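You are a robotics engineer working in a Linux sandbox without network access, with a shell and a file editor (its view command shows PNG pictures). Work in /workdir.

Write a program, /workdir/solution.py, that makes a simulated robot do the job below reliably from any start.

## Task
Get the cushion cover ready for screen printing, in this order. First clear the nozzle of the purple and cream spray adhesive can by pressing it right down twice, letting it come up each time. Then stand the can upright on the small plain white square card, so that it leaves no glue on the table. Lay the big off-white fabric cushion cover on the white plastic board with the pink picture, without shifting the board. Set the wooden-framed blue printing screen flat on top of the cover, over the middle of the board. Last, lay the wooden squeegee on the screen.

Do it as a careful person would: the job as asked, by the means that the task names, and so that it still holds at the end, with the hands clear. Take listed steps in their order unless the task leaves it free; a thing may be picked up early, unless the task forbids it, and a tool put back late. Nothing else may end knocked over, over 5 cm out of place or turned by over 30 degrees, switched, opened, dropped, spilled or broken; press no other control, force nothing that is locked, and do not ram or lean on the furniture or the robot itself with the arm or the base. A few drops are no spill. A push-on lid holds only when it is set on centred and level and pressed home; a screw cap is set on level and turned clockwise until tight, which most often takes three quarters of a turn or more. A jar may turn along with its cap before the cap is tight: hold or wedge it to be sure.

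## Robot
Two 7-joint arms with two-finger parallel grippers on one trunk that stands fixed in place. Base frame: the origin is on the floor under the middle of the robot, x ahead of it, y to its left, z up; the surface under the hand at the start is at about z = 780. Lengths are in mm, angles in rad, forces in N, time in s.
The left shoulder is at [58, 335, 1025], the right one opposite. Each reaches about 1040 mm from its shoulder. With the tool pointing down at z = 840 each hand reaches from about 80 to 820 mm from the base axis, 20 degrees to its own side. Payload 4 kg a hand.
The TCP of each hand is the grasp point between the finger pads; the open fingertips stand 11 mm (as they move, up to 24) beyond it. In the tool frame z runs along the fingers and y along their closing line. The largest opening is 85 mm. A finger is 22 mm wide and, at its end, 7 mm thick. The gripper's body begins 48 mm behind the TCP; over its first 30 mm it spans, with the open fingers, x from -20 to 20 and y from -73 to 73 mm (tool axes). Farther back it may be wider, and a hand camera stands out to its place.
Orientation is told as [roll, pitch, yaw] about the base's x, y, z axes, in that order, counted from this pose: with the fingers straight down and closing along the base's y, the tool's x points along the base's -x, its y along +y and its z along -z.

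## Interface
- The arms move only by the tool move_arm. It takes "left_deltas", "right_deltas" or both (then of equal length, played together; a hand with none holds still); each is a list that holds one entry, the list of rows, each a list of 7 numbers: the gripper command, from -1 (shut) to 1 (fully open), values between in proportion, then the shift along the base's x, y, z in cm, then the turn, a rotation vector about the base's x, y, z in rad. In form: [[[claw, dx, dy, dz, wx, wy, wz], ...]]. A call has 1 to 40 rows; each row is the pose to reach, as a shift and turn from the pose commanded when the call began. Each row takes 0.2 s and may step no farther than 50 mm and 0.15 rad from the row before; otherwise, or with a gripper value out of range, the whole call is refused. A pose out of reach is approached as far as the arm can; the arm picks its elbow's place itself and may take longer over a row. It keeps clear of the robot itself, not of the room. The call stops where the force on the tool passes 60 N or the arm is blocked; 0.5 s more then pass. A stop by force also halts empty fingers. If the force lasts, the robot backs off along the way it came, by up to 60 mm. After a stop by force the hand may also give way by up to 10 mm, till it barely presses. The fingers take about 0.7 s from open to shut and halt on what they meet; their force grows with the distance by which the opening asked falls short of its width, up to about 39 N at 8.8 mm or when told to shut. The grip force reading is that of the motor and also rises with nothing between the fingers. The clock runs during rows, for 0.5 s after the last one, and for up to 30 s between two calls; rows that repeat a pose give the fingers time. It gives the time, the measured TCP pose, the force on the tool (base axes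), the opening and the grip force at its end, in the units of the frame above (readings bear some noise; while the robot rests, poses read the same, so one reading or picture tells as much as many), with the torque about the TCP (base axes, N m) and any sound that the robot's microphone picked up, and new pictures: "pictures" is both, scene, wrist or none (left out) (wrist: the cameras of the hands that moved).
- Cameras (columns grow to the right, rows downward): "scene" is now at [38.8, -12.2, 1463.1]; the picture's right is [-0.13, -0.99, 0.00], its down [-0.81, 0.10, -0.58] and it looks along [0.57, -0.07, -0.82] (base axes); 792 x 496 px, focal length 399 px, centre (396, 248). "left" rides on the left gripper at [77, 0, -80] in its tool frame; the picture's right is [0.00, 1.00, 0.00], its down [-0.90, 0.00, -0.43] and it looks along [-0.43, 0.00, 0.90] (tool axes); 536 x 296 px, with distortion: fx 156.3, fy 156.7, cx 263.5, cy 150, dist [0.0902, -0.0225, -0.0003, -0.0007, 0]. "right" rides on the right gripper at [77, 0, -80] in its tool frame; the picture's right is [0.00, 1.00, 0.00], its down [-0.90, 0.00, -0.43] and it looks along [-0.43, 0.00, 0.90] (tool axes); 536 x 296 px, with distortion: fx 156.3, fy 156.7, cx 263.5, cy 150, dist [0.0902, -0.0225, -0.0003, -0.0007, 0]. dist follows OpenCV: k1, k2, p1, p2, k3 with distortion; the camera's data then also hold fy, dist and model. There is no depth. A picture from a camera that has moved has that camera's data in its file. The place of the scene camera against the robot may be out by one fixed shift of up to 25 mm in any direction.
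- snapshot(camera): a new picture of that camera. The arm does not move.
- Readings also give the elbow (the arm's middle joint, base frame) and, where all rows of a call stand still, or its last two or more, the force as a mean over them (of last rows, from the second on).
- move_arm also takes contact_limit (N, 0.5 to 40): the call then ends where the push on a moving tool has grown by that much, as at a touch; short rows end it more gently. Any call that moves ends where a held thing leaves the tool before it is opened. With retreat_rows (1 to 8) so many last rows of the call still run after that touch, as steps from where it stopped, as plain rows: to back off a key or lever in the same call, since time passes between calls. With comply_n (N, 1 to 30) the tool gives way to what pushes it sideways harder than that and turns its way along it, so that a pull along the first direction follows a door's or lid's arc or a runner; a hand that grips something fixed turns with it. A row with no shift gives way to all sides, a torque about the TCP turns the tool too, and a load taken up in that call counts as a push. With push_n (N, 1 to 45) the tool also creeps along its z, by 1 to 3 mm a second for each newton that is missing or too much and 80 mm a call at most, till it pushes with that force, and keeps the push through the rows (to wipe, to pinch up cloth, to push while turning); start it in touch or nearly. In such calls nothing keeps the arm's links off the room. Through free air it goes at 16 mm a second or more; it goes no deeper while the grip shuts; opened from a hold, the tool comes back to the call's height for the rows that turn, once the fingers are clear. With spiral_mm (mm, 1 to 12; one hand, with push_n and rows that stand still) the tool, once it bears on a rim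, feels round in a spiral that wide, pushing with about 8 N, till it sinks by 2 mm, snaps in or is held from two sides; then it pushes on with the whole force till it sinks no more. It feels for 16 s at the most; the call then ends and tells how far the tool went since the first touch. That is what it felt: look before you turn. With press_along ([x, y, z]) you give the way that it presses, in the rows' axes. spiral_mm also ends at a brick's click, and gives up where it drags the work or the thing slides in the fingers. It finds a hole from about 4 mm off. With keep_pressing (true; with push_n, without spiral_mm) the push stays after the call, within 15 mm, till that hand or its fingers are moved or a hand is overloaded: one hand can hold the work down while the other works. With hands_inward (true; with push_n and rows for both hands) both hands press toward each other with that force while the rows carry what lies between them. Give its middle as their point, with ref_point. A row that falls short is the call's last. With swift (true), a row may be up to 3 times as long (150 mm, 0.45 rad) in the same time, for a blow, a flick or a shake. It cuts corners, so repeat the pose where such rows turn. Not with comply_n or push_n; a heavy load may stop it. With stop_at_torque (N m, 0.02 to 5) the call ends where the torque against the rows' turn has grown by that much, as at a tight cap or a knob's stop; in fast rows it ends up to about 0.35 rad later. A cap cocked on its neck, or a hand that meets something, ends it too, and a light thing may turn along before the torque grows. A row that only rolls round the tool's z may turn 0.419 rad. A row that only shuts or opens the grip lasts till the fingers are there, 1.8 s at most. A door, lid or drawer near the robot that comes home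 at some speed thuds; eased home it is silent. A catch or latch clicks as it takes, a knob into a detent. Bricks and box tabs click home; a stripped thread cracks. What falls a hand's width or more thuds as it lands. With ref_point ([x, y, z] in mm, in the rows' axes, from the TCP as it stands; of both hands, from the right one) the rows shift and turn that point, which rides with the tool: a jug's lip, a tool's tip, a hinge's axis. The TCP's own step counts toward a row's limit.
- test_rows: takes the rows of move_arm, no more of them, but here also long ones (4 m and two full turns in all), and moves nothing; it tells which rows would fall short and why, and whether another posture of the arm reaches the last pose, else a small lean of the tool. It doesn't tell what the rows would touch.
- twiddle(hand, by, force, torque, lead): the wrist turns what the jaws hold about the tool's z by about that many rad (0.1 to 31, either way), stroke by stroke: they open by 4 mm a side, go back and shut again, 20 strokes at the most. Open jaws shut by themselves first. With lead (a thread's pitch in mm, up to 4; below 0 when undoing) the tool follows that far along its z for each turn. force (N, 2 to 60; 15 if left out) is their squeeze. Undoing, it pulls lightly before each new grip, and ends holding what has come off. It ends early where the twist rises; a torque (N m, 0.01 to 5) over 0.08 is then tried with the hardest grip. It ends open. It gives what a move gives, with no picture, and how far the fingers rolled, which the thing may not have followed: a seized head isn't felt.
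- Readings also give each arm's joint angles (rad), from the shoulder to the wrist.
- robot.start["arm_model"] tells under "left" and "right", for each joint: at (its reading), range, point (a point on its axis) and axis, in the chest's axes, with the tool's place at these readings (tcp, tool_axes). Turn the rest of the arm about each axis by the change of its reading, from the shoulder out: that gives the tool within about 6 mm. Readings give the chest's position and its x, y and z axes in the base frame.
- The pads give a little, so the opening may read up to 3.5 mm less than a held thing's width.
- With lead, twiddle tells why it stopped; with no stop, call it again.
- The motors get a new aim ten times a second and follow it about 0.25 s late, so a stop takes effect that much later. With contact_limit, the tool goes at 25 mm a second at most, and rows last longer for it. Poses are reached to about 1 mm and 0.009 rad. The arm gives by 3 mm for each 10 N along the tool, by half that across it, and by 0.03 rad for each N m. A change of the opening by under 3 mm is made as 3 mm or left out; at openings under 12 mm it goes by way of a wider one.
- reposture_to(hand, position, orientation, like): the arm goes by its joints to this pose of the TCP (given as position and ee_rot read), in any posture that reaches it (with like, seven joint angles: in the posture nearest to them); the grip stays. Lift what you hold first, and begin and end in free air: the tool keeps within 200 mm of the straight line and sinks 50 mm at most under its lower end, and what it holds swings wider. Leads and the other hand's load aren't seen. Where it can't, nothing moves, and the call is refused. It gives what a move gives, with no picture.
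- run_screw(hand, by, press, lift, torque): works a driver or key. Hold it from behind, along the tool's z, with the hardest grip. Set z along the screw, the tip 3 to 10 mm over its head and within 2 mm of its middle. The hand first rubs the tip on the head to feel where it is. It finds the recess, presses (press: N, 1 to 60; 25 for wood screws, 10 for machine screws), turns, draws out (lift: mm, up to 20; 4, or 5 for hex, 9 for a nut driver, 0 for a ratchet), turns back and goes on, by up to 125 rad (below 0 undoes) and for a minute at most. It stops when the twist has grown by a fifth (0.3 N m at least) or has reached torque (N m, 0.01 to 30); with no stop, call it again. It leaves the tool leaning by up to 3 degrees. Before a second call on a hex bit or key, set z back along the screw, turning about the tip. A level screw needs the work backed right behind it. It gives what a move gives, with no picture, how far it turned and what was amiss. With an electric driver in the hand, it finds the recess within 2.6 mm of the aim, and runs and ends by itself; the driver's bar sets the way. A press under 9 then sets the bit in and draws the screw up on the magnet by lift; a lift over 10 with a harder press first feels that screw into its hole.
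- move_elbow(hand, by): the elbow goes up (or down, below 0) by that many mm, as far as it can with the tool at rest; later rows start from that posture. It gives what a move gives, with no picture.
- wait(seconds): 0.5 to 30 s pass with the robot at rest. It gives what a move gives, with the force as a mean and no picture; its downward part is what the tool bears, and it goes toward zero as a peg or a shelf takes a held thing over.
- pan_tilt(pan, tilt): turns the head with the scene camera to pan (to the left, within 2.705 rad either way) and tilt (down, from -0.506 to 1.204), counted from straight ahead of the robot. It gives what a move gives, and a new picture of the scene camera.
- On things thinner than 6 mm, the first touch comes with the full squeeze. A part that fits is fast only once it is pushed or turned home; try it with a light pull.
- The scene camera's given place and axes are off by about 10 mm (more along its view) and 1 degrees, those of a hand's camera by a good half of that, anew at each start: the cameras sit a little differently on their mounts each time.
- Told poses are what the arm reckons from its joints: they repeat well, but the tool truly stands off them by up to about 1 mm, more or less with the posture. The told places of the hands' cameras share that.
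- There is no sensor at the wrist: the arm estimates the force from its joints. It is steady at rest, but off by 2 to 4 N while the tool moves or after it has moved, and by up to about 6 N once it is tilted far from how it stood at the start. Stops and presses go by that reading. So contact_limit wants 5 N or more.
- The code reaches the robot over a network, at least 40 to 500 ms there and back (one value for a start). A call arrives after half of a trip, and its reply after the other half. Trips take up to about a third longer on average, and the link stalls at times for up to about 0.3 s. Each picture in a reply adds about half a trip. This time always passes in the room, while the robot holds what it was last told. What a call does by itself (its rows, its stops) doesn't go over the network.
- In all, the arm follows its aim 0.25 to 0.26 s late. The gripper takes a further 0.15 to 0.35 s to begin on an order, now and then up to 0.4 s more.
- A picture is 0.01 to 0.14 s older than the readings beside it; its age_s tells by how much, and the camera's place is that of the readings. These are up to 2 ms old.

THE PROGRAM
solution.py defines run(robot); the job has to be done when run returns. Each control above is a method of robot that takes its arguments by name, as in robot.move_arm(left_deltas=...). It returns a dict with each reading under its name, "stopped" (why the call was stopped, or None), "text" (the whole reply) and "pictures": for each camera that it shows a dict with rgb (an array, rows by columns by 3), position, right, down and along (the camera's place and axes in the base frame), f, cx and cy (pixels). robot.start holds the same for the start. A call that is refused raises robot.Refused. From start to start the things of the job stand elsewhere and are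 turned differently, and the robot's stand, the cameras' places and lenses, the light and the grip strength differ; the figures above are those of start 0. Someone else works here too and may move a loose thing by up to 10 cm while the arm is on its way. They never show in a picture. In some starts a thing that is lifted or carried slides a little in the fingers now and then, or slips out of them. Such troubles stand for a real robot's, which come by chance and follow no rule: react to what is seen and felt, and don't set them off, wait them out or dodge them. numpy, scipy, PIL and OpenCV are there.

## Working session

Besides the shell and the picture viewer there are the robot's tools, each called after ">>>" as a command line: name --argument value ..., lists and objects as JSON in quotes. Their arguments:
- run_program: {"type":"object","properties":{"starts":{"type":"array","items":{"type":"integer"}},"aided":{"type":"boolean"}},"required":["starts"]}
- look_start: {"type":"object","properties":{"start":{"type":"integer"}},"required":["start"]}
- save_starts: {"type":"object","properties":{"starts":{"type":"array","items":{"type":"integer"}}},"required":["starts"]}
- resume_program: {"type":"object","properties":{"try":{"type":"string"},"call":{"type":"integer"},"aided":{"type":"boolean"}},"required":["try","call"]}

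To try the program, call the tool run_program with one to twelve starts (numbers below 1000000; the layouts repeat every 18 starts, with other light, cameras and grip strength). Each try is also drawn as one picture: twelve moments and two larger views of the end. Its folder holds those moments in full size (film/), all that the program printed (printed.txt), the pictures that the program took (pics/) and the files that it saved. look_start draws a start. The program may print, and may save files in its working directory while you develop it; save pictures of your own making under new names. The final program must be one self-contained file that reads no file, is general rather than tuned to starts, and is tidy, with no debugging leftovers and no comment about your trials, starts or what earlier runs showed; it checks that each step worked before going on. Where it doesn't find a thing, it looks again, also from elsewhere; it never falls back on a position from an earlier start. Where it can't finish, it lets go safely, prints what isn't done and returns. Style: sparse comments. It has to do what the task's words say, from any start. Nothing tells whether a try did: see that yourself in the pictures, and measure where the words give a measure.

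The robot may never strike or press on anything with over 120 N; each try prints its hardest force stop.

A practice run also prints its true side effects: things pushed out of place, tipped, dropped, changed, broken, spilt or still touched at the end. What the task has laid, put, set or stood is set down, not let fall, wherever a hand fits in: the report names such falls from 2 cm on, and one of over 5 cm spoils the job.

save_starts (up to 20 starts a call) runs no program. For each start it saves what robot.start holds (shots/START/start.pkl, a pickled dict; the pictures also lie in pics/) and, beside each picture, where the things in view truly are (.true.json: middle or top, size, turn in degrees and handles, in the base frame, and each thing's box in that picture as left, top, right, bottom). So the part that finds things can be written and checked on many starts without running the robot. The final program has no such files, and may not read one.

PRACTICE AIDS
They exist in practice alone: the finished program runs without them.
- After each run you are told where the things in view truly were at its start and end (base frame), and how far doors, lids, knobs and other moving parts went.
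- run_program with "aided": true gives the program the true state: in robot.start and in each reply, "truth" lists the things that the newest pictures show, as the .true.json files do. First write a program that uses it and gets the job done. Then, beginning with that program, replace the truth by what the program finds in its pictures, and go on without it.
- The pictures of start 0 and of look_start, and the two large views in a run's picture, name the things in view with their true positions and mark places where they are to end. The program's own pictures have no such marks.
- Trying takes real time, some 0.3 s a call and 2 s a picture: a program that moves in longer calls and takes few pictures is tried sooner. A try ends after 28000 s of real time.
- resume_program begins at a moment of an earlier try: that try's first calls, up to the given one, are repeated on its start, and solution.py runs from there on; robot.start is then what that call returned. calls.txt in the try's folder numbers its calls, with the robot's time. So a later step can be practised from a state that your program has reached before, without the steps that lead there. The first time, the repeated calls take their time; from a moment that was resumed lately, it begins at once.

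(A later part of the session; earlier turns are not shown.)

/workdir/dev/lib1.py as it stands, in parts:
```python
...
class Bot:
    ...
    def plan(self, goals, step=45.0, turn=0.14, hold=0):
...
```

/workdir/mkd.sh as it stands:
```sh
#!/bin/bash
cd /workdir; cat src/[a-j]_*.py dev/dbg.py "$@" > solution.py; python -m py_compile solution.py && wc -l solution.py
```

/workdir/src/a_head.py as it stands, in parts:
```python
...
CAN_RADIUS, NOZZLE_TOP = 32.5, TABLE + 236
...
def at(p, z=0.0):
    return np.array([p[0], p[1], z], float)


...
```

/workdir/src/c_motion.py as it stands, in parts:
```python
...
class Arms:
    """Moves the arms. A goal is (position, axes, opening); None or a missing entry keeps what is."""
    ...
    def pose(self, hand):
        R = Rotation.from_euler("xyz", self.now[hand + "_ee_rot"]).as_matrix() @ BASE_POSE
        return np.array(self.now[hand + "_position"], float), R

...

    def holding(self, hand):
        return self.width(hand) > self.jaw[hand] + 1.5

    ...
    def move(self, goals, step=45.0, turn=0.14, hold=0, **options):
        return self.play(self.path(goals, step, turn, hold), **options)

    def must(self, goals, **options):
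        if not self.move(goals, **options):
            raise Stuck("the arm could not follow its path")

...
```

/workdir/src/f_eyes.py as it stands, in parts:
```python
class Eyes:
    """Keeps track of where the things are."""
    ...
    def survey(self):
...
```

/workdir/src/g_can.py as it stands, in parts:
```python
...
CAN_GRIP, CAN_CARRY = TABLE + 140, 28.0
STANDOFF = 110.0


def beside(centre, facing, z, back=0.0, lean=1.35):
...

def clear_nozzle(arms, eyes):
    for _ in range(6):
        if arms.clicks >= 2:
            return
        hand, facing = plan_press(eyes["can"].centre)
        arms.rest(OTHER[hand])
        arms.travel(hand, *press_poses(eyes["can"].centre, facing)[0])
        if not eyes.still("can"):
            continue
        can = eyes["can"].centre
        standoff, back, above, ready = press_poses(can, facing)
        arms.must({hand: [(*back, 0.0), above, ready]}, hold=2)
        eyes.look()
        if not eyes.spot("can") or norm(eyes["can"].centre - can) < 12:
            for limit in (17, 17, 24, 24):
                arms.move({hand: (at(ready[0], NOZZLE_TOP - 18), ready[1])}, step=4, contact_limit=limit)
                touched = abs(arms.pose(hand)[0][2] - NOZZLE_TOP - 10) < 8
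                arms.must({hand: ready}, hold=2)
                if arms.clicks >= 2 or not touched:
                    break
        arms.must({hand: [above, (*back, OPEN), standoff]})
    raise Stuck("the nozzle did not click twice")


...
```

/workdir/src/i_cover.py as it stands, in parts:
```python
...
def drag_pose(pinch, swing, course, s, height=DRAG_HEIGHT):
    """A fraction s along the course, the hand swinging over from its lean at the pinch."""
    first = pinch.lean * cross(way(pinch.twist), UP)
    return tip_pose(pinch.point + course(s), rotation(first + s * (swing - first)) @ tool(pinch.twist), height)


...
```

```bash
cd /workdir && python dev/sum.py 024 && cat dev/last.py && python dev/last.py 024 416 418 424 428 429 420 425 431 427 415 419 421
```

```text
== 415 (L1) T271 g37 droop0.05 el1197 press1 stand1 move3 drag1 | 
   62 spot card -> None  ; 66 spot card -> None  ; 164 pinch w4.0 w4.8 True ; drawn 1.00 w2.4 w2.9
== 416 (L2) T312 g22 droop0.13 el1226 press1 stand1 move5 drag1 | 
   196 pinch w3.4 w3.4 True ; drawn 1.00 w3.4 w2.7 ; 248   play 8 l[497. 299. 814.] F[ 1.  0. -2.] w28.1 el1367 e..STOP stopped in row 8 (left hand): the force on the tool changed by as much  g21 ; 249   play 2 l[498. 299. 813.] F[ 1. -1. -1.] w28.1 el1367 e..STOP stopped in row 2 (left hand): the force on the tool changed by as much  g21 ; 249 lower left 805.13 -> False 
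== 418 (L4) T281 g40 droop0.07 el1198 press1 stand1 move4 drag1 | 
   66 spot card -> None  ; 68 spot card -> None  ; 70 spot card -> None  ; 184 pinch w2.8 w3.2 True ; drawn 1.00 w2.8 w3.2
== 419 (L5) T266 g44 droop0.01 el1174 press1 stand1 move4 drag1 | 
   61 spot card -> None  ; 63 spot card -> None  ; 65 spot card -> None  ; 67 spot card -> None  ; 70 spot card -> None  ; 77   play 7 r[952. -61. 930.] F[ 1. -1. -4.] w64.0 el1195 er..STOP stopped in row 7 (right hand): the force on the tool changed by as muc  g43 ; 78 lower right 917.00 -> False  ; 156 pinch w2.4 w2.4 True ; drawn 1.00 w2.4 w2.4 ; 199   play 6 l[526. 515. 842.] F[-2. -3.  0.] w18.0 el1355 e..STOP stopped in row 6 (left hand): the held thing left the tool; the comman  g0
== 420 (L6) T240 g39 droop0.01 el1205 press1 stand1 move4 drag1 | 
   153 pinch w2.4 w3.1 True ; drawn 1.00 w2.4 w3.1
== 421 (L7) T302 g39 droop0.01 el1195 press1 stand1 move4 drag1 | 
   188 spot board -> None  ; 203 pinch w2.6 True ; drawn 1.00 w2.6 w2.6
== 424 (L10) T263 g34 droop0.02 el1214 press1 stand1 move4 drag1 | 
   169 pinch w2.9 w2.4 True ; drawn 1.00 w2.9 w2.4
== 425 (L11) T265 g36 droop0.02 el1208 press1 stand1 move6 drag1 | 
   50 spot card -> None  ; 54 spot card -> None  ; 65   play 7 r[ 861. -158.  926.] F[ 0. -2. -1.] w64.1 el1259..STOP stopped in row 7 (right hand): the force on the tool changed by as muc  g34 ; 66 lower right 917.00 -> False  ; 160 pinch w2.5 w3.6 True ; drawn 1.00 w2.2 w2.2 ; 235   play 7 l[606. 338. 848.] F[ 0. -0.  2.] w58.3 el1317 e..STOP stopped in row 7 (left hand): the held thing left the tool; the comman  g0
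== 427 (L13) T317 g21 droop0.10 el1164 press1 stand1 move5 drag1 | 
   77 spot card -> None  ; 80 spot card -> None  ; 186 spot board -> None  ; 194 pinch w3.6 w3.2 True ; drawn 1.00 w3.6 w2.9
== 428 (L14) T254 g35 droop0.06 el1191 press1 stand1 move4 drag1 | 
   160 pinch w2.9 w4.4 True ; drawn 1.00 w2.9 w3.6
== 429 (L15) T289 g26 droop0.05 el1194 press1 stand1 move4 drag1 | 
   58 spot card -> None  ; 61 spot card -> None  ; 64 spot card -> None  ; 67 spot card -> None  ; 184 pinch w4.3 w2.9 True ; drawn 1.00 w2.9 w2.4
== 431 (L17) T269 g41 droop0.01 el1201 press1 stand1 move4 drag1 | 
   52 spot card -> None  ; 55 spot card -> None  ; 169 pinch w3.7 True ; drawn 1.00 w2.8 w3.2
import sys,glob,cv2,numpy as np
run=sys.argv[1]; ims=[]
for s in sys.argv[2:]:
    im=cv2.imread(sorted(glob.glob(f'/workdir/runs/{run}_start{s}/pics/*scene.png'))[-1])[110:470,170:620]
    im=cv2.resize(im,None,fx=1.15,fy=1.15,interpolation=cv2.INTER_CUBIC)
    cv2.putText(im,s,(5,20),0,0.7,(0,255,255),2); ims.append(im)
while len(ims)%3: ims.append(0*ims[0])
cv2.imwrite('/tmp/m.png',np.vstack([np.hstack(ims[i:i+3]) for i in range(0,len(ims),3)]))
```

View /tmp/m.png

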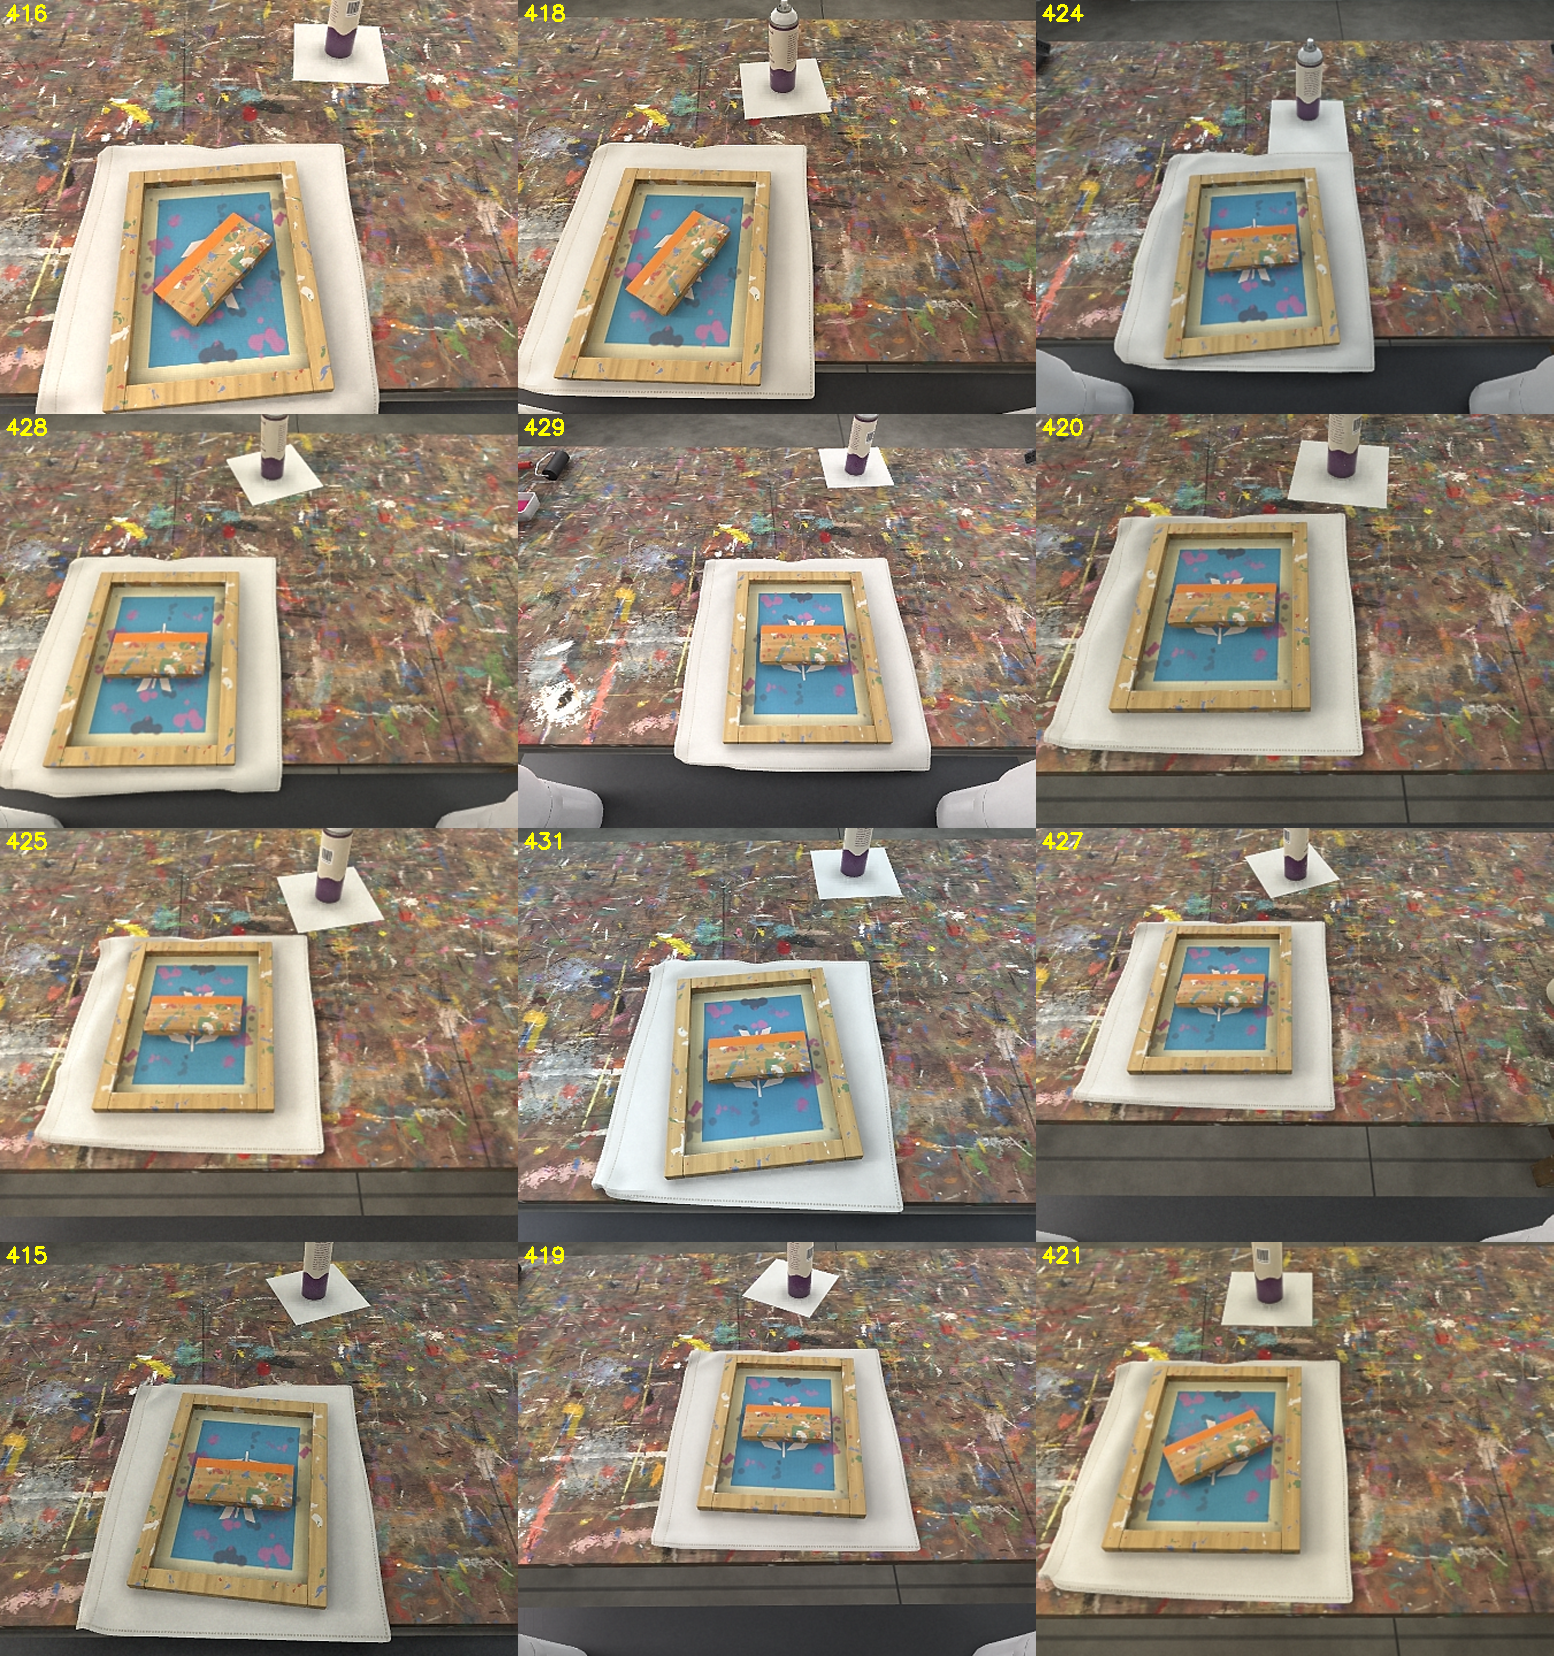

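```bash
cd /workdir && ls runs | head -30; ls runs/024_start416; grep -rl "on the way" runs --include=*.txt | head; grep -n -i "click" runs/024_start416/trace.txt runs/024_start416/calls.txt | head; sed -n 1,60p runs/024_start416/trace.txt | grep -n -B6 -A6 click | cut -c1-220; ls dev
```

```text
002_start0
003_start0
004_start0
005_start1
005_start14
005_start8
006_start0
006_start13
007_start0
007_start13
009_start109
009_start19
009_start23
009_start37
009_start41
009_start5
009_start55
009_start73
009_start91
010_start0
010_start10
010_start12
010_start13
010_start14
010_start16
010_start2
010_start3
010_start4
010_start7
011_start0
calls.txt
film
film.png
pics
printed.txt
solution.py
trace.txt
runs/024_start416/trace.txt:27:44   play 12 l[ 728.   -4. 1027.] F[ 4. -2.  1.] w0.0 el1310 err 29 STOP stopped in row 12 (left hand): the force on the tool changed by as muc click g12
runs/024_start416/trace.txt:29:48   play 11 l[ 727.   -4. 1027.] F[ 1. -3.  2.] w0.0 el1310 err 29 STOP stopped in row 10 (left hand): the force on the tool changed by as muc click g12
21-37   swing l[634.  44. 940.] F[ 2. -3. -1.] w85.1 el1319 dq0.01 by1.12 in4.1 
22-37 search_can  -> (0.89 (742,-6,0)) 
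23-37 spot can -> (732,-6,0) 
24-40   play 10 l[ 728.   -4. 1045.] F[ 3. -2. -2.] w0.0 el1326 err 1   g18
25-40 search_can  -> (0.92 (742,-2,0)) 
26-40 spot can -> (732,-6,0) 
27:44   play 12 l[ 728.   -4. 1027.] F[ 4. -2.  1.] w0.0 el1310 err 29 STOP stopped in row 12 (left hand): the force on the tool changed by as muc click g12
28-45   play 3 l[ 727.   -3. 1041.] F[ 4. -3. -3.] w0.0 el1325 err 3   g18
29:48   play 11 l[ 727.   -4. 1027.] F[ 1. -3.  2.] w0.0 el1310 err 29 STOP stopped in row 10 (left hand): the force on the tool changed by as muc click g12
30-49   play 3 l[ 727.   -3. 1041.] F[ 2. -3. -3.] w0.0 el1326 err 3   g18
31-52   play 8 l[634.  42. 940.] F[ 3. -2. -2.] w85.1 el1318 err 0   g0
32-52 plan_stand  -> (right 0.45 (0.00 0.00 0.00) 0.16) 
33-56   swing l[687. 362. 988.] F[ 1. -1. -1.] w85.1 el1410 dq0.02 by1.11 in4.2 
34-60   swing l[ 520.  450. 1150.] F[ 0. -1. -0.] w85.1 el1445 dq0.01 by1.11 in4.0 
35-64   swing r[ 682. -370.  986.] F[ 0. -1.  0.] w85.1 el1411 dq0.11 by1.12 in4.1 
cal.pkl
data.py
dbg.py
e1.py
e2.py
e3.py
e4.py
e5.py
e6.py
env.py
jumps.py
jumps2.py
k0.py
k1.py
kin.py
laid.py
last.py
lib0.py
lib1.py
p1.py
p2.py
p3.py
p4.py
res_sq.py
roll.py
slip.py
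sum.py
v1.py
v2.py
v3.py
v4.py
v5.py
v6.py
v7.py
v8.py
v9.py
```

```bash
cd /workdir && for r in 002 003 004; do echo == $r; head -c 2500 runs/${r}_start0/printed.txt; done; head -30 runs/024_start416/calls.txt | cut -c1-200; cat dev/e1.py | head -60
```

```text
== 002
[{'name': 'spray nozzle', 'centre': [784.0, 55.0, 1009.0], 'handles': [[784.0, 55.0, 1016.0]], 'moves': 'slides', 'axis': [0.0, 0.0, -1.0], 'now': -0.0, 'shut_open': [0.0, 3.0]}, {'name': 'spray adhesive can', 'centre': [784.0, 55.0, 888.0], 'size': [65.0, 65.0, 217.0], 'yaw': -113.0, 'tilt': 0, 'foot_top_z': [780.0, 997.0]}, {'name': 'test card', 'centre': [983.0, -60.0, 781.0], 'size': [210.0, 210.0, 2.0], 'yaw': 106.0, 'tilt': 0, 'foot_top_z': [780.0, 781.0]}, {'name': 'calico cushion cover', 'centre': [483.0, -464.0, 781.0], 'corners': [[240.0, -233.0, 782.0], [239.0, -700.0, 782.0], [726.0, -703.0, 782.0], [727.0, -233.0, 781.0]], 'top_z': 786.0, 'own_corners': [[726.0, -703.0, 782.0], [727.0, -233.0, 781.0], [240.0, -233.0, 782.0], [239.0, -700.0, 782.0]], 'lies_open': 1.0}, {'name': 'plastic board', 'centre': [446.0, -48.0, 781.0], 'size': [287.0, 408.0, 2.0], 'yaw': -101.0, 'tilt': 0, 'foot_top_z': [780.0, 782.0]}, {'name': 'printing screen', 'centre': [399.0, 346.0, 791.0], 'size': [300.0, 380.0, 22.0], 'yaw': -1.0, 'tilt': 0, 'foot_top_z': [780.0, 802.0]}, {'name': 'squeegee', 'centre': [690.0, 244.0, 791.0], 'size': [180.0, 26.0, 92.0], 'yaw': 90.0, 'tilt': 81, 'foot_top_z': [771.0, 810.0]}]
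['Refused', 'start']
 t=3.5 left [600.4 244.4 919.9] err [ 0.4  0.4 -0.1] 0.000 F [0.8, 0.4, 0.6] T [-0.1, 0.16, -0.09] w 85.2 0.0 q [-0.21  0.78 -0.7   1.3   0.5   1.24  2.63] 
 t=3.5 right [ 620.4 -460.7  900. ] err [ 0.4 -0.7  0. ] 0.005 F [-0.7, 1.1, 0.2] T [-0.29, -0.05, -0.02] w 85.2 0.0 q [-0.53  0.84 -0.61  1.21  0.46  1.24  3.06] 
time_s: 3.5
left_position: [600.4, 244.4, 919.9]
left_ee_rot: [0.0, 0.0, 0.0]
left_contact_force: [0.8, 0.4, 0.6]
left_wrist_torque: [-0.1, 0.16, -0.09]
left_width: 85.2
left_finger_force: 0.0
left_joint angles: [-0.208, 0.775, -0.705, 1.302, 0.499, 1.241, 2.627]
left_elbow: [344.1, 397.2, 1327.6]
right_position: [620.4, -460.7, 900.0]
right_ee_rot: [0.004, 0.003, 0.0]
right_contact_force: [-0.7, 1.1, 0.2]
right_wrist_torque: [-0.29, -0.05, -0.02]
right_width: 85.2
right_finger_force: 0.0
right_joint angles: [-0.525, 0.836, -0.611, 1.206, 0.464, 1.239, 3.065]
right_elbow: [324.9, -491.1, 1310.0]
left joints allow a turn about the tool's z of: [0.698, -6.283]
right joints allow a turn about the tool's z of: [6.283, -0.175]
chest position: [0.1, 0.2, 1025.0]
chest axes: [[1.0, 0.0, 0.0], [0.0, 1.0, 0.0], [0.0, 0.0, 1.0]]
head pan, tilt: [-0.127, 0.955]
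dict_keys(['stopped', 'text', 'time_s', 'left_position', 'left_ee_rot', '== 003
SHORT left [  0.7 -23.8  14.5] [-0.   -0.   -1.85] 
SHORT right [-8.6 64.3 17.7] [ 0.   -0.   -1.96] 
home t=3.7 left [ 400.7  326.2 1114.5] err [0. 0. 0.] 0.000 F [0.9, 0.1, 0.5] T [-0.05, 0.16, -0.07] w 85.2 0.3 q [-0.56  0.1  -0.63  1.55  0.06  1.51  1.78] 
home t=3.7 right [ 391.4 -285.7 1117.7] err [0. 0. 0.] 0.000 F [0.0, 1.2, 0.5] T [-0.21, 0.14, 0.03] w 85.2 0.0 q [-0.67  0.94 -2.17  1.56  0.85  2.05  3.05] 
SHORT left [123.1 574.4 273. ] [-0.    0.   -1.78] 
SHORT right [120.2 373.6 286.9] [ 0.   -0.   -1.95] 
above t=5.2 left [ 393.1  299.4 1103. ] err [0. 0. 0.] 0.000 F [0.9, 0.9, 1.2] T [-0.12, 0.08, 0.1] w 51.2 0.0 q [-0.51  0.09 -0.65  1.6   0.05  1.47  1.63] 
above t=5.2 right [ 390.2 -286.4 1116.9] err [0. 0. 0.] 0.000 F [0.7, 1.0, -0.7] T [-0.01, 0.2, -0.01] w 51.2 0.1 q [-0.68  0.94 -2.17  1.57  0.85  2.05  3.06] 
STOP stopped in row 9 (left hand): the force on the tool changed by as much as was asked; the commanded pose now lies on the row's line, as far along as the tool got
touch t=34.5 left [ 276.4 -247.4  803.4] err [0. 0. 0.] 0.000 F [0.6, 0.3, 4.2] T [-0.21, 0.03, -0.05] w 51.6 0.7 q [ 0.97  1.03 -0.55  1.12  0.52  1.12  0.26] stopped in row 9 (left hand): the force on the tool changed by as much as was asked; the commanded pose now lies on the row's line, as far along as the tool got
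touch t=34.5 right [ 390.2 -286.4 1116.9] err [0. 0. 0.] 0.000 F [0.4, 0.6, -0.7] T [0.0, 0.15, -0.09] w 51.2 0.0 q [-0.68  0.94 -2.17  1.57  0.85  2.05  3.06] stopped in row 9 (left hand): the force on the tool changed by as much as was asked; the commanded pose now lies on the row's line, as far along as the tool got
SHORT right [11.88 41.39 34.19] [ 0. -0. -0.] 
Traceback (most recent call last):
  File "solution.py", line 105, in run
    b.go(**{h:(p-[0,0,45],None)}, contact_limit=5, step=5); b.show('touch')
    ~~~~^^^^^^^^^^^^^^^^^^^^^^^^^^^^^^^^^^^^^^^^^^^^^^^^^^
  File "solution.py", line 78, in go
    return self.play(paths, **kw)
           ~~~~~~~~~^^^^^^^^^^^^^
  File "solution.py", line 44, in play
    self.last = self.r.move_arm(**a, **kw)
                ~~~~~~~~~~~~~~~^^^^^^^^^^^
home t=5.1 left [ 399.3  350.  1100.2] err [-0.7  0.   0.2] 0.003 F [0.8, 1.4, 0.3] T [-0.12, 0.13, 0.0] w 85.2 0.3 q [-0.44  0.09 -0.42  1.6   0.03  1.46  0.02] 
home t=5.1 right [ 400. -350. 1100.] err [0. 0. 0.] 0.006 F [0.2, -1.6, 0.4] T [0.22, 0.14, 0.1] w 85.2 0.0 q [ 0.27  0.06  0.36  1.62 -0.03  1.46  0.09] 
above t=9.8 left [ 269.5 -275.5  829.4] err [-0.5 -0.5 -0.6] 0.004 F [0.1, 0.7, 0.6] T [-0.26, 0.12, -0.06] w 51.2 0.0 q [ 1.05  1.04 -0.49  0.96  0.45  1.24 -1.47] 
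above t=9.8 right [ 269.5 -660.1  830.4] err [-0.5 -0.1  0.4] 0.005 F [0.1, -0.9, 0.3] T [0.13, 0.06, 0.07] w 51.2 0.0 q [-0.58  0.56  0.6   2.01 -0.47  0.72  1.48] 
STOP stopped in row 7 (left hand): the force on the tool changed by as much as was asked; the commanded pose now lies on the row's line, as far along as the tool got
touch t=12.3 left [ 269.6 -275.   803.4] err [0. 0. 0.] 0.000 F [0.9, 0.9, 1.9] T [-0.11, 0.25, -0.18] w 51.2 0.2 q [ 1.04  1.07 -0.5   0.99  0.47  1.18 -1.49] stopped in row 7 (left hand): the force on the tool changed by as much as was asked; the commanded pose now lies on the row's line, as far along as the tool got
touch t=12.3 right [ 269.7 -659.8  830.7] err [-0.3  0.2  0.7] 0.005 F [0.0, -0.7, 0.3] T [0.1, 0.01, 0.08] w 51.2 0.1 q [-0.58  0.56  0.6   2.01 -0.47  0.72  1.48] stopped in row 7 (left hand): the force on the tool changed by as much as was asked; the commanded pose now lies on the row's line, as far along as the tool got
STOP stopped in row 7 (right hand): the force on the tool changed by as much as was asked; the commanded pose now lies on the row's line, as far along as the tool got
touch t=14.6 left [ 269.6 -275.   803.7] err [0.  0.  0.3] 0.002 F [0.9, 1.0, 1.5] T [-0.13, 0.26, -0.16] w 51.2 0.3 q [ 1.04  1.07 -0.5   0.99  0.47  1.18 -1.49] stopped in row 7 (right hand): the force on the tool changed by as much as was asked; the commanded pose now lies on the row's line, as far along as the tool got
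touch t=14.6 right [ 269.2 -660.   802.8] err [0. 0. 0.] 0.000 F [2.8, 0.1, 0.8] T [0.08, 0.46, 0.24] w 51.2 0.3 q [-0.62  0.61  0.55  2.03 -0.53  0.64  1.52] stopped in row 7 (right hand): the force on the tool changed by as much as was asked; the commanded pose now lies on the row's line, as far along as the tool got
pinch t=19.5 left [ 269.9 -275.9  806.6] err [0. 0. 0.] 0.000 F [1.4, 1.6, 5.8] T [-0.09, 0.12, -0.11] w 0.0 31.3 q [ 1.04  1.06 -0.49  0.99  0.47  1.18 -1.49] 
pinch t=19.5 right [ 269.9 -660.   805.8] err [0. 0. 0.] 0.000 1 1.2 s pan_tilt
2 13.4 s reposture_to
3 17.7 s reposture_to
4 17.8 s snapshot
5 18.1 s snapshot
6 20.4 s reposture_to
7 22.7 s reposture_to
8 22.9 s snapshot
9 23.1 s snapshot
10 23.3 s snapshot
11 32.6 s reposture_to
12 36.7 s reposture_to
13 36.8 s snapshot
14 37.1 s snapshot
15 37.3 s snapshot
16 40.2 s move_arm
17 40.3 s snapshot
18 40.6 s snapshot
19 40.8 s snapshot
20 44.1 s move_arm
21 45.3 s move_arm
22 48.0 s move_arm
23 49.3 s move_arm
24 51.5 s move_arm
25 55.7 s reposture_to
26 59.7 s reposture_to
27 63.8 s reposture_to
28 67.9 s reposture_to
29 68.1 s snapshot
30 68.3 s snapshot
def run(robot):
    b = Bot(robot)
    print(robot.start['truth'])
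    print([a for a in dir(robot) if not a.startswith('_')])
    t0=time.time()
    b.go(left=([600, 244, 920], ori()), right=([620,-460,900], ori()), pictures='both'); b.show()
    print(b.last['text']); print(b.last.keys())
    b.go(left=([690, 200, 900], ori(np.pi/2*-1)), right=([300,-260,860], ori()), pictures='both'); b.show()
    print(robot.test_rows(left_deltas=[[[1,30,0,0,0,0,0]]]))
    b.go(left=([400, 480, 880], ori()), right=([560,-160,1000], ori(0.7,1.2)), pictures='both'); b.show()
    r=robot.pan_tilt(pan=0,tilt=0.9); print(r['text'])
    print(time.time()-t0)
```

```bash
cd /workdir && grep -rl -i "click" runs/00[3-9]*/printed.txt runs/010*/printed.txt | head -5; for f in $(grep -rl -i "click" runs/00[3-9]*/printed.txt | head -2); do echo == $f; grep -n -i -B8 -A5 click $f | cut -c1-200 | head -70; done
```

```text
runs/007_start13/printed.txt
runs/010_start0/printed.txt
runs/010_start10/printed.txt
runs/010_start12/printed.txt
runs/010_start13/printed.txt
== runs/007_start13/printed.txt
3-look t21/25 r [ 718.4   68.7 1060.7] F [3.2, 0.9, 0.3] T [0.1, 0.63, 0.22] w 85.3 0.0 q [-0.1  1.1 -1.1  1.8 -0.  -1.   0.9]  
4-over t23/28 r [ 796.5  116.9 1034.8] F [2.7, 0.5, -0.5] T [0.14, 0.39, 0.16] w 0.0 25.3 q [ 0.   1.2 -1.   1.4  0.  -0.8  0.9]  
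5-press t25/31 r [ 796.3  116.2 1026.8] F [3.7, 0.6, 0.9] T [0.29, 0.51, 0.24] w 0.0 21.2 q [ 0.   1.3 -1.   1.4  0.  -0.9  0.9]  
6-press t27/33 r [ 796.3  116.2 1026.7] F [3.3, 0.4, 4.2] T [0.29, 0.5, 0.25] w 0.0 20.3 q [ 0.   1.3 -1.   1.4  0.  -0.9  0.9]  
7-press t28/34 r [ 796.2  116.2 1026.5] F [2.8, 0.8, 6.9] T [0.31, 0.49, 0.21] w 0.0 20.4 q [ 0.   1.3 -1.   1.4  0.  -0.9  0.9]  
8-press t29/36 r [ 796.5  116.3 1025.8] F [2.6, 0.7, 8.1] T [0.33, 0.47, 0.21] w 0.0 21.0 q [ 0.   1.3 -1.   1.4  0.  -0.9  0.9]  
9-up t31/39 r [ 795.   116.6 1026.9] F [3.6, 1.4, 0.8] T [0.28, 0.58, 0.2] w 0.0 21.1 q [ 0.   1.2 -1.   1.4  0.  -0.8  0.9]  
10-SHORT right [ 0.52  0.48 14.1 ] [ 0.   -0.01 -0.  ] []
11:press2 t33/45 r [ 796.7  117.3 1024.1] F [1.6, 0.1, 12.0] T [0.17, 0.5, 0.35] w 0.0 21.0 q [ 0.1  1.3 -1.   1.4  0.  -0.9  0.9]  [('heard', 'click')]
12-67, -1.025, 1.435, 0.044, -0.866, 0.93]
13-right_elbow: [460.1, -317.9, 1155.8]
14-right joints allow a turn about the tool's z of: [6.109, -6.109]
15-chest position: [-0.4, -0.1, 1024.6]
16-chest axes: [[1.0, 0.0, 0.0004], [0.0, 1.0, 0.0001], [-0.0004, -0.0001, 1.0]]
17-head pan, tilt: [0.117, 0.885]
18:heard: click
19-SHORT right [  0.02   0.18 -13.1 ] [-0.    0.01  0.  ] []
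20-up t34/48 r [ 796.2  117.  1026.9] F [2.4, 0.3, 2.1] T [0.24, 0.56, 0.26] w 0.0 21.0 q [ 0.1  1.2 -1.   1.4  0.  -0.8  0.9]  
21-([803.0, 121.0, 889.0], 5.0, 0, [780.0, 997.0])
22-grip t40/57 r [803.3 120.7 920.7] F [2.3, 1.8, 2.8] T [0.15, 0.56, 0.19] w 64.1 30.7 q [ 0.1  1.3 -0.9  1.4 -0.2 -0.7  1. ]  
23-carried t44/62 r [1007.7  -10.5  943.6] F [2.4, 1.0, 3.6] T [0.26, 0.67, 0.22] w 66.1 29.2 q [ 0.2  1.4 -0.7  0.6 -0.6 -0.2  1.2]  
```

```bash
cd /workdir && cat > solution.py <<'EOF'
def run(robot):
    def show(tag, r):
        s = robot.snapshot(camera="scene")
        now = [t.get("now") for t in s.get("truth", []) if t["name"] == "spray nozzle"]
        print(tag, r["left_position"], r["left_contact_force"], r.get("heard"), now)
    show("ready", robot.wait(seconds=0.5))
    show("near", robot.move_arm(left_deltas=[[[-1, 0, 0, -0.8, 0, 0, 0], [-1, 0, 0, -1.6, 0, 0, 0], [-1, 0, 0, -1.6, 0, 0, 0]]]))
    for k in range(14):
        r = robot.move_arm(left_deltas=[[[-1, 0, 0, -0.1 * (k + 1) if False else -0.1, 0, 0, 0]] * 3])
        show(f"step {k}", r)
        if r["left_contact_force"][2] > 17:
            break
    show("up", robot.move_arm(left_deltas=[[[-1, 0, 0, 2.0, 0, 0, 0]] * 3]))
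EOF
```

```text
(no output)
```

>>> resume_program --try "024_start416" --call 19 --aided true

```text
start 416: the program ran to its end; ended at 66 s after 34 calls; force stops 0; side effects: spray button was pressed out of turn; picture: runs/025_start416/film.png
truly, at the start (base frame, mm): spray nozzle middle [733.0, -6.0, 1009.0], slid to -0.0 (shut 0.0, open 3.0); spray adhesive can middle [733.0, -6.0, 888.0], turned 80.0 degrees; test card middle [887.0, -199.0, 781.0], turned -4.0 degrees; calico cushion cover middle [433.0, -364.0, 781.0], its own corners [[676.0, -603.0, 782.0], [677.0, -133.0, 781.0], [191.0, -133.0, 782.0], [189.0, -600.0, 782.0]], 100% lying open; plastic board middle [346.0, 60.0, 781.0], turned 94.0 degrees; printing screen middle [400.0, 500.0, 791.0], turned -171.0 degrees; squeegee middle [640.0, 344.0, 791.0], turned 90.0 degrees; masking tape roll middle [444.0, -679.0, 803.0], turned 110.0 degrees
truly, at the end (base frame, mm): spray nozzle middle [733.0, -6.0, 1009.0], slid to -0.0 (shut 0.0, open 3.0); spray adhesive can middle [733.0, -6.0, 888.0], turned 80.0 degrees; test card middle [887.0, -199.0, 781.0], turned -4.0 degrees; calico cushion cover middle [433.0, -364.0, 781.0], its own corners [[676.0, -603.0, 782.0], [677.0, -133.0, 781.0], [191.0, -133.0, 782.0], [189.0, -600.0, 782.0]], 100% lying open; plastic board middle [346.0, 60.0, 781.0], turned 94.0 degrees; printing screen middle [400.0, 500.0, 791.0], turned -171.0 degrees; squeegee middle [640.0, 344.0, 791.0], turned 90.0 degrees; masking tape roll middle [444.0, -679.0, 803.0], turned 110.0 degrees
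truly, parts that move: spray nozzle slides from 0 (shut) to 3 (open) mm: -0 at the start, -0 to 2 on the way, -0 at the end
ready [727.6, -4.3, 1044.9] [3.6, -1.8, -2.2] None [-0.0]
near [727.4, -4.2, 1027.7] [1.8, -1.0, -1.9] None [-0.0]
step 0 [727.5, -4.2, 1027.2] [2.2, -1.3, -2.0] None [-0.0]
step 1 [727.4, -4.2, 1027.2] [2.1, -1.2, 0.0] None [-0.0]
step 2 [727.5, -4.0, 1027.1] [1.8, -1.0, 1.6] None [-0.0]
step 3 [727.6, -4.0, 1027.1] [1.6, -0.8, 2.6] None [-0.0]
step 4 [727.6, -4.0, 1027.1] [1.4, -0.8, 3.7] None [-0.0]
step 5 [727.6, -4.0, 1027.1] [1.3, -0.6, 4.5] None [-0.0]
step 6 [727.6, -4.0, 1026.8] [0.9, -0.4, 5.3] None [0.3]
step 7 [727.5, -4.1, 1026.4] [0.8, -0.2, 5.9] None [0.6]
step 8 [727.5, -4.2, 1026.3] [0.6, -0.1, 6.2] None [0.7]
step 9 [727.5, -4.2, 1026.0] [0.4, -0.2, 7.0] None [0.9]
step 10 [727.9, -4.2, 1025.8] [0.6, 0.1, 7.6] click [1.3]
step 11 [728.0, -4.3, 1025.4] [1.2, -0.1, 8.3] None [1.6]
step 12 [728.0, -4.3, 1025.4] [1.0, -0.1, 8.4] None [1.6]
step 13 [727.7, -4.2, 1024.9] [1.7, -0.6, 9.3] None [2.0]
up [727.1, -4.0, 1033.8] [3.4, -3.4, -2.1] None [-0.0]
```

```bash
cd /workdir && python - <<'EOF'
import re
p='src/g_can.py'; s=open(p).read()
s=s.replace('''STANDOFF = 110.0
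''','''STANDOFF = 110.0
FULL_PRESS = 17.0  # N; the nozzle clicks well before its stop
''')
s=s.replace('''def clear_nozzle(arms, eyes):''','''def press_nozzle(arms, hand, ready):
    """Presses the nozzle to its stop and lets it come up; False if the fingers missed it."""
    idle = arms.push(hand)
    for depth in (12, 17, 22):
        arms.move({hand: (at(ready[0], NOZZLE_TOP - depth), ready[1])}, step=5, hold=2, contact_limit=35)
        met = abs(arms.pose(hand)[0][2] - NOZZLE_TOP - 8) < 6
        if not met or arms.push(hand) - idle > FULL_PRESS:
            break
    arms.must({hand: ready}, hold=2)
    return met


def clear_nozzle(arms, eyes):''')
s=s.replace('''            for limit in (17, 17, 24, 24):
                arms.move({hand: (at(ready[0], NOZZLE_TOP - 18), ready[1])}, step=4, contact_limit=limit)
                touched = abs(arms.pose(hand)[0][2] - NOZZLE_TOP - 10) < 8
                arms.must({hand: ready}, hold=2)
                if arms.clicks >= 2 or not touched:
                    break
''','''            for _ in range(2 - arms.clicks):
                if not press_nozzle(arms, hand, ready):
                    break
''')
open(p,'w').write(s)
p='src/c_motion.py'; s=open(p).read()
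s=s.replace('''    def holding(self, hand):''','''    def push(self, hand):
        """How hard the hand presses down."""
        return self.now[hand + "_contact_force"][2]

    def holding(self, hand):''')
open(p,'w').write(s)
EOF
cat > dev/only_press.py <<'EOF'


def run(robot):
    arms = Arms(robot); eyes = Eyes(arms)
    eyes.survey()
    clear_nozzle(arms, eyes)
    print("clicks", arms.clicks)
EOF
./mkd.sh dev/only_press.py
```

```text
1577 solution.py
```

>>> run_program --starts '[416,428,427,429]'

```text
start 416: the program ran to its end; ended at 52 s after 24 calls; force stops 0; side effects: none; picture: runs/026_start416/film.png
truly, at the start (base frame, mm): spray nozzle middle [733.0, -6.0, 1009.0], slid to -0.0 (shut 0.0, open 3.0); spray adhesive can middle [733.0, -6.0, 888.0], turned 80.0 degrees; test card middle [887.0, -199.0, 781.0], turned -4.0 degrees; calico cushion cover middle [433.0, -364.0, 781.0], its own corners [[676.0, -603.0, 782.0], [677.0, -133.0, 781.0], [191.0, -133.0, 782.0], [189.0, -600.0, 782.0]], 100% lying open; plastic board middle [346.0, 60.0, 781.0], turned 94.0 degrees; printing screen middle [400.0, 500.0, 791.0], turned -171.0 degrees; squeegee middle [640.0, 344.0, 791.0], turned 90.0 degrees; masking tape roll middle [444.0, -679.0, 803.0], turned 110.0 degrees
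truly, at the end (base frame, mm): spray nozzle middle [733.0, -6.0, 1009.0], slid to -0.0 (shut 0.0, open 3.0); spray adhesive can middle [733.0, -6.0, 888.0], turned 80.0 degrees; test card middle [887.0, -199.0, 781.0], turned -4.0 degrees; calico cushion cover middle [433.0, -364.0, 781.0], its own corners [[676.0, -603.0, 782.0], [677.0, -133.0, 781.0], [191.0, -133.0, 782.0], [189.0, -600.0, 782.0]], 100% lying open; plastic board middle [346.0, 60.0, 781.0], turned 94.0 degrees; printing screen middle [400.0, 500.0, 791.0], turned -171.0 degrees; squeegee middle [640.0, 344.0, 791.0], turned 90.0 degrees; masking tape roll middle [444.0, -679.0, 803.0], turned 110.0 degrees
truly, parts that move: spray nozzle slides from 0 (shut) to 3 (open) mm: -0 at the start, -0 to 3 on the way, -0 at the end
clicks 2

start 428: the program ran to its end; ended at 46 s after 26 calls; force stops 0; side effects: none; picture: runs/026_start428/film.png
truly, at the start (base frame, mm): spray nozzle middle [938.0, 134.0, 1009.0], slid to -0.0 (shut 0.0, open 3.0); spray adhesive can middle [938.0, 134.0, 888.0], turned -154.0 degrees; test card middle [919.0, -56.0, 781.0], turned -68.0 degrees; calico cushion cover middle [433.0, -314.0, 781.0], its own corners [[676.0, -553.0, 782.0], [677.0, -83.0, 781.0], [190.0, -83.0, 782.0], [189.0, -550.0, 782.0]], 100% lying open; plastic board middle [356.0, 177.0, 781.0], turned -90.0 degrees; printing screen middle [464.0, 663.0, 791.0], turned 90.0 degrees; squeegee middle [640.0, 394.0, 791.0], turned 90.0 degrees
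truly, at the end (base frame, mm): spray nozzle middle [938.0, 134.0, 1009.0], slid to -0.0 (shut 0.0, open 3.0); spray adhesive can middle [938.0, 134.0, 888.0], turned -154.0 degrees; test card middle [919.0, -56.0, 781.0], turned -68.0 degrees; calico cushion cover middle [433.0, -314.0, 781.0], its own corners [[676.0, -553.0, 782.0], [677.0, -83.0, 781.0], [190.0, -83.0, 782.0], [189.0, -550.0, 782.0]], 100% lying open; plastic board middle [356.0, 177.0, 781.0], turned -90.0 degrees; printing screen middle [464.0, 663.0, 791.0], turned 90.0 degrees; squeegee middle [640.0, 394.0, 791.0], turned 90.0 degrees; masking tape roll middle [443.0, -629.0, 803.0], turned 110.0 degrees
truly, parts that move: spray nozzle slides from 0 (shut) to 3 (open) mm: -0 at the start, -0 to -0 on the way, -0 at the end
clicks 2

start 427: the program ran to its end; ended at 51 s after 25 calls; force stops 0; side effects: none; picture: runs/026_start427/film.png
truly, at the start (base frame, mm): spray nozzle middle [803.0, 121.0, 1009.0], slid to -0.0 (shut 0.0, open 3.0); spray adhesive can middle [803.0, 121.0, 888.0], turned 6.0 degrees; test card middle [1007.0, -10.0, 781.0], turned -156.0 degrees; calico cushion cover middle [533.0, -314.0, 781.0], its own corners [[776.0, -553.0, 782.0], [777.0, -83.0, 781.0], [291.0, -83.0, 782.0], [289.0, -550.0, 782.0]], 100% lying open; plastic board middle [546.0, 134.0, 781.0], turned 90.0 degrees; printing screen middle [467.0, 519.0, 791.0], turned -172.0 degrees; squeegee middle [740.0, 394.0, 791.0], turned 90.0 degrees
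truly, at the end (base frame, mm): spray nozzle middle [803.0, 121.0, 1009.0], slid to -0.0 (shut 0.0, open 3.0); spray adhesive can middle [803.0, 121.0, 888.0], turned 6.0 degrees; test card middle [1007.0, -10.0, 781.0], turned -156.0 degrees; calico cushion cover middle [533.0, -314.0, 781.0], its own corners [[776.0, -553.0, 782.0], [777.0, -83.0, 781.0], [291.0, -83.0, 782.0], [289.0, -550.0, 782.0]], 100% lying open; plastic board middle [546.0, 134.0, 781.0], turned 90.0 degrees; printing screen middle [467.0, 519.0, 791.0], turned -172.0 degrees; squeegee middle [740.0, 394.0, 791.0], turned 90.0 degrees; masking tape roll middle [543.0, -629.0, 803.0], turned 110.0 degrees
truly, parts that move: spray nozzle slides from 0 (shut) to 3 (open) mm: -0 at the start, -0 to 3 on the way, -0 at the end
clicks 2

start 429: the program ran to its end; ended at 51 s after 26 calls; force stops 0; side effects: none; picture: runs/026_start429/film.png
truly, at the start (base frame, mm): spray nozzle middle [776.0, -62.0, 1009.0], slid to -0.0 (shut 0.0, open 3.0); spray adhesive can middle [776.0, -62.0, 888.0], turned 99.0 degrees; test card middle [1009.0, -262.0, 781.0], turned -86.0 degrees; calico cushion cover middle [433.0, -514.0, 781.0], its own corners [[676.0, -753.0, 782.0], [677.0, -283.0, 781.0], [190.0, -283.0, 782.0], [189.0, -750.0, 782.0]], 100% lying open; plastic board middle [361.0, -64.0, 781.0], turned -90.0 degrees; printing screen middle [346.0, 371.0, 791.0], turned -166.0 degrees; squeegee middle [640.0, 194.0, 791.0], turned 90.0 degrees
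truly, at the end (base frame, mm): spray nozzle middle [776.0, -62.0, 1009.0], slid to -0.0 (shut 0.0, open 3.0); spray adhesive can middle [776.0, -62.0, 888.0], turned 99.0 degrees; test card middle [1009.0, -262.0, 781.0], turned -86.0 degrees; calico cushion cover middle [433.0, -514.0, 781.0], its own corners [[676.0, -753.0, 782.0], [677.0, -283.0, 781.0], [190.0, -283.0, 782.0], [189.0, -750.0, 782.0]], 100% lying open; plastic board middle [361.0, -64.0, 781.0], turned -90.0 degrees; printing screen middle [346.0, 371.0, 791.0], turned -166.0 degrees; squeegee middle [640.0, 194.0, 791.0], turned 90.0 degrees
truly, parts that move: spray nozzle slides from 0 (shut) to 3 (open) mm: -0 at the start, -0 to 3 on the way, -0 at the end
clicks 2
```

```bash
cd /workdir && for s in 416 428 427 429; do echo == $s; grep play runs/026_start$s/trace.txt | cut -c1-170; done; ls runs/026_start428/film; tail -12 runs/026_start428/calls.txt
```

```text
== 416
41   play 10 l[ 727.   -3. 1044.] F[ 3. -2. -3.] w0.0 el1324 err 0   g18
45   play 11 l[ 728.   -4. 1024.] F[-0.  1. 17.] w0.0 el1303 err 20  click g11
46   play 3 l[ 727.   -4. 1044.] F[ 4. -2. -1.] w0.0 el1324 err 1   g18
49   play 10 l[ 729.   -5. 1024.] F[-1. -1. 18.] w0.0 el1303 err 20  click g12
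50   play 3 l[ 728.   -4. 1044.] F[ 3. -2. -2.] w0.0 el1324 err 1   g18
52   play 8 l[634.  43. 940.] F[ 1. -1. -2.] w85.1 el1318 err 1   g0
== 428
33   play 10 l[ 930.  136. 1044.] F[ 3. -6.  4.] w0.0 el1258 err 1   g27
36   play 11 l[ 930.  135. 1023.] F[ 1. -5. 20.] w0.0 el1239 err 19  click g25
38   play 3 l[ 930.  135. 1023.] F[ 0. -4. 23.] w0.0 el1238 err 24   g25
39   play 3 l[ 930.  135. 1044.] F[ 3. -5.  4.] w0.0 el1258 err 0   g26
42   play 11 l[ 930.  134. 1023.] F[ 2. -5. 18.] w0.0 el1239 err 19  click g25
43   play 3 l[ 930.  134. 1023.] F[ 2. -6. 21.] w0.0 el1238 err 24   g25
44   play 3 l[ 929.  134. 1044.] F[ 4. -5.  5.] w0.0 el1258 err 1   g27
46   play 8 l[829. 158. 940.] F[ 2. -5.  4.] w85.1 el1280 err 1   g0
== 427
38   play 10 l[ 797.  123. 1044.] F[ 2. -1. -1.] w0.0 el1319 err 1   g16
42   play 11 l[ 797.  123. 1024.] F[-1.  2. 17.] w0.0 el1298 err 20  click g11
43   play 3 l[ 796.  122. 1044.] F[ 2.  1. -1.] w0.0 el1318 err 0   g16
46   play 11 l[ 796.  122. 1024.] F[-0.  3. 16.] w0.0 el1297 err 20  click g12
47   play 3 l[ 797.  122. 1024.] F[-0.  2. 20.] w0.0 el1295 err 25   g12
48   play 3 l[ 796.  122. 1044.] F[ 3.  1. -2.] w0.0 el1318 err 1   g16
51   play 8 l[696. 151. 940.] F[ 2.  1. -0.] w85.1 el1317 err 0   g0
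== 429
36   play 10 l[ 770.  -60. 1044.] F[-0. -4. -5.] w0.0 el1300 err 1   g21
40   play 11 l[ 770.  -60. 1023.] F[-4. -3. 12.] w0.0 el1280 err 19  click g16
42   play 3 l[ 770.  -60. 1023.] F[-3. -3. 15.] w0.0 el1279 err 24   g16
43   play 3 l[ 769.  -60. 1044.] F[ 0. -4. -5.] w0.0 el1300 err 0   g21
46   play 10 l[ 770.  -61. 1023.] F[-3. -3. 12.] w0.0 el1280 err 19  click g16
47   play 3 l[ 770.  -61. 1023.] F[-2. -2. 15.] w0.0 el1279 err 24   g16
48   play 3 l[ 769.  -60. 1044.] F[-1. -4. -5.] w0.0 el1300 err 0   g21
51   play 8 l[679. -10. 940.] F[-1. -4. -2.] w84.8 el1307 err 0   g0
00_0s.png
01_1s.png
02_7s.png
03_13s.png
04_15s.png
05_26s.png
06_26s.png
07_30s.png
08_33s.png
09_39s.png
10_44s.png
11_46s.png
15 29.9 s snapshot
16 32.9 s move_arm
17 33.0 s snapshot
18 33.1 s snapshot
19 33.3 s snapshot
20 36.4 s move_arm
21 37.6 s move_arm
22 38.8 s move_arm
23 41.6 s move_arm
24 42.8 s move_arm
25 44.0 s move_arm
26 46.2 s move_arm
```

```bash
cd /workdir && sed -i 's/for depth in (12, 17, 22):/for depth in (15, 20):/' src/g_can.py && grep -i -n "board" runs/010_start0/printed.txt runs/010_start4/printed.txt runs/009_start19/printed.txt | cut -c1-220 | head -30; cat dev/slip.py | head -30
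```

```text
_draw, _first = draw_cover, [True]
def draw_cover(arms, plan, course):
    if not _first: return _draw(arms, plan, course)
    _first.pop()
    k = int(arms.robot.start["left_position"][0] * 10) % 4
    share, hand = (0.3, 0.5, 0.65, 0.8)[k], HANDS[int(arms.robot.start["left_position"][1] * 10) % 2]
    _say('=== SLIP', share, hand)
    arms.move({h: [drag_pose(*plan[h], course, 0)] for h in plan}, step=15)
    arms.move({h: [drag_pose(*plan[h], course, s) for s in np.linspace(0, share - 0.1, 12)] for h in plan})
    arms.move({h: [(*drag_pose(*plan[h], course, s), 14.0 * (h == hand)) for s in [share - 0.1] * 3 + list(np.linspace(share - 0.1, share, 3))] for h in plan})
    return share
```

```bash
cd /workdir && cat > dev/peel.py <<'EOF'


def _board(arms, tag):
    for cam in ("scene", "left", "right"):
        t = [t for t in arms.robot.snapshot(camera=cam).get("truth", []) if "board" in t["name"]]
        if t:
            print(tag, cam, t[0]["centre"], t[0]["yaw"]); return
    print(tag, "unseen")

class _Done(Exception): pass

_pinch = pinch_up
def pinch_up(arms, plan):
    _board(arms, "before pinch")
    r = _pinch(arms, plan)
    _board(arms, "after pinch")
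    return r

_draw = draw_cover
def draw_cover(arms, plan, course):
    made = _draw(arms, plan, course)
    _board(arms, "drawn %.2f" % made)
    arms.move({h: [drag_pose(*plan[h], course, s, z) for s, z in ((0.95, 100), (0.8, 190), (0.65, 240))] for h in plan}, step=25)
    _board(arms, "peeled")
    raise _Done

_run = run
def run(robot):
    try: _run(robot)
    except _Done: pass
EOF
./mkd.sh dev/peel.py
```

```text
1600 solution.py
```

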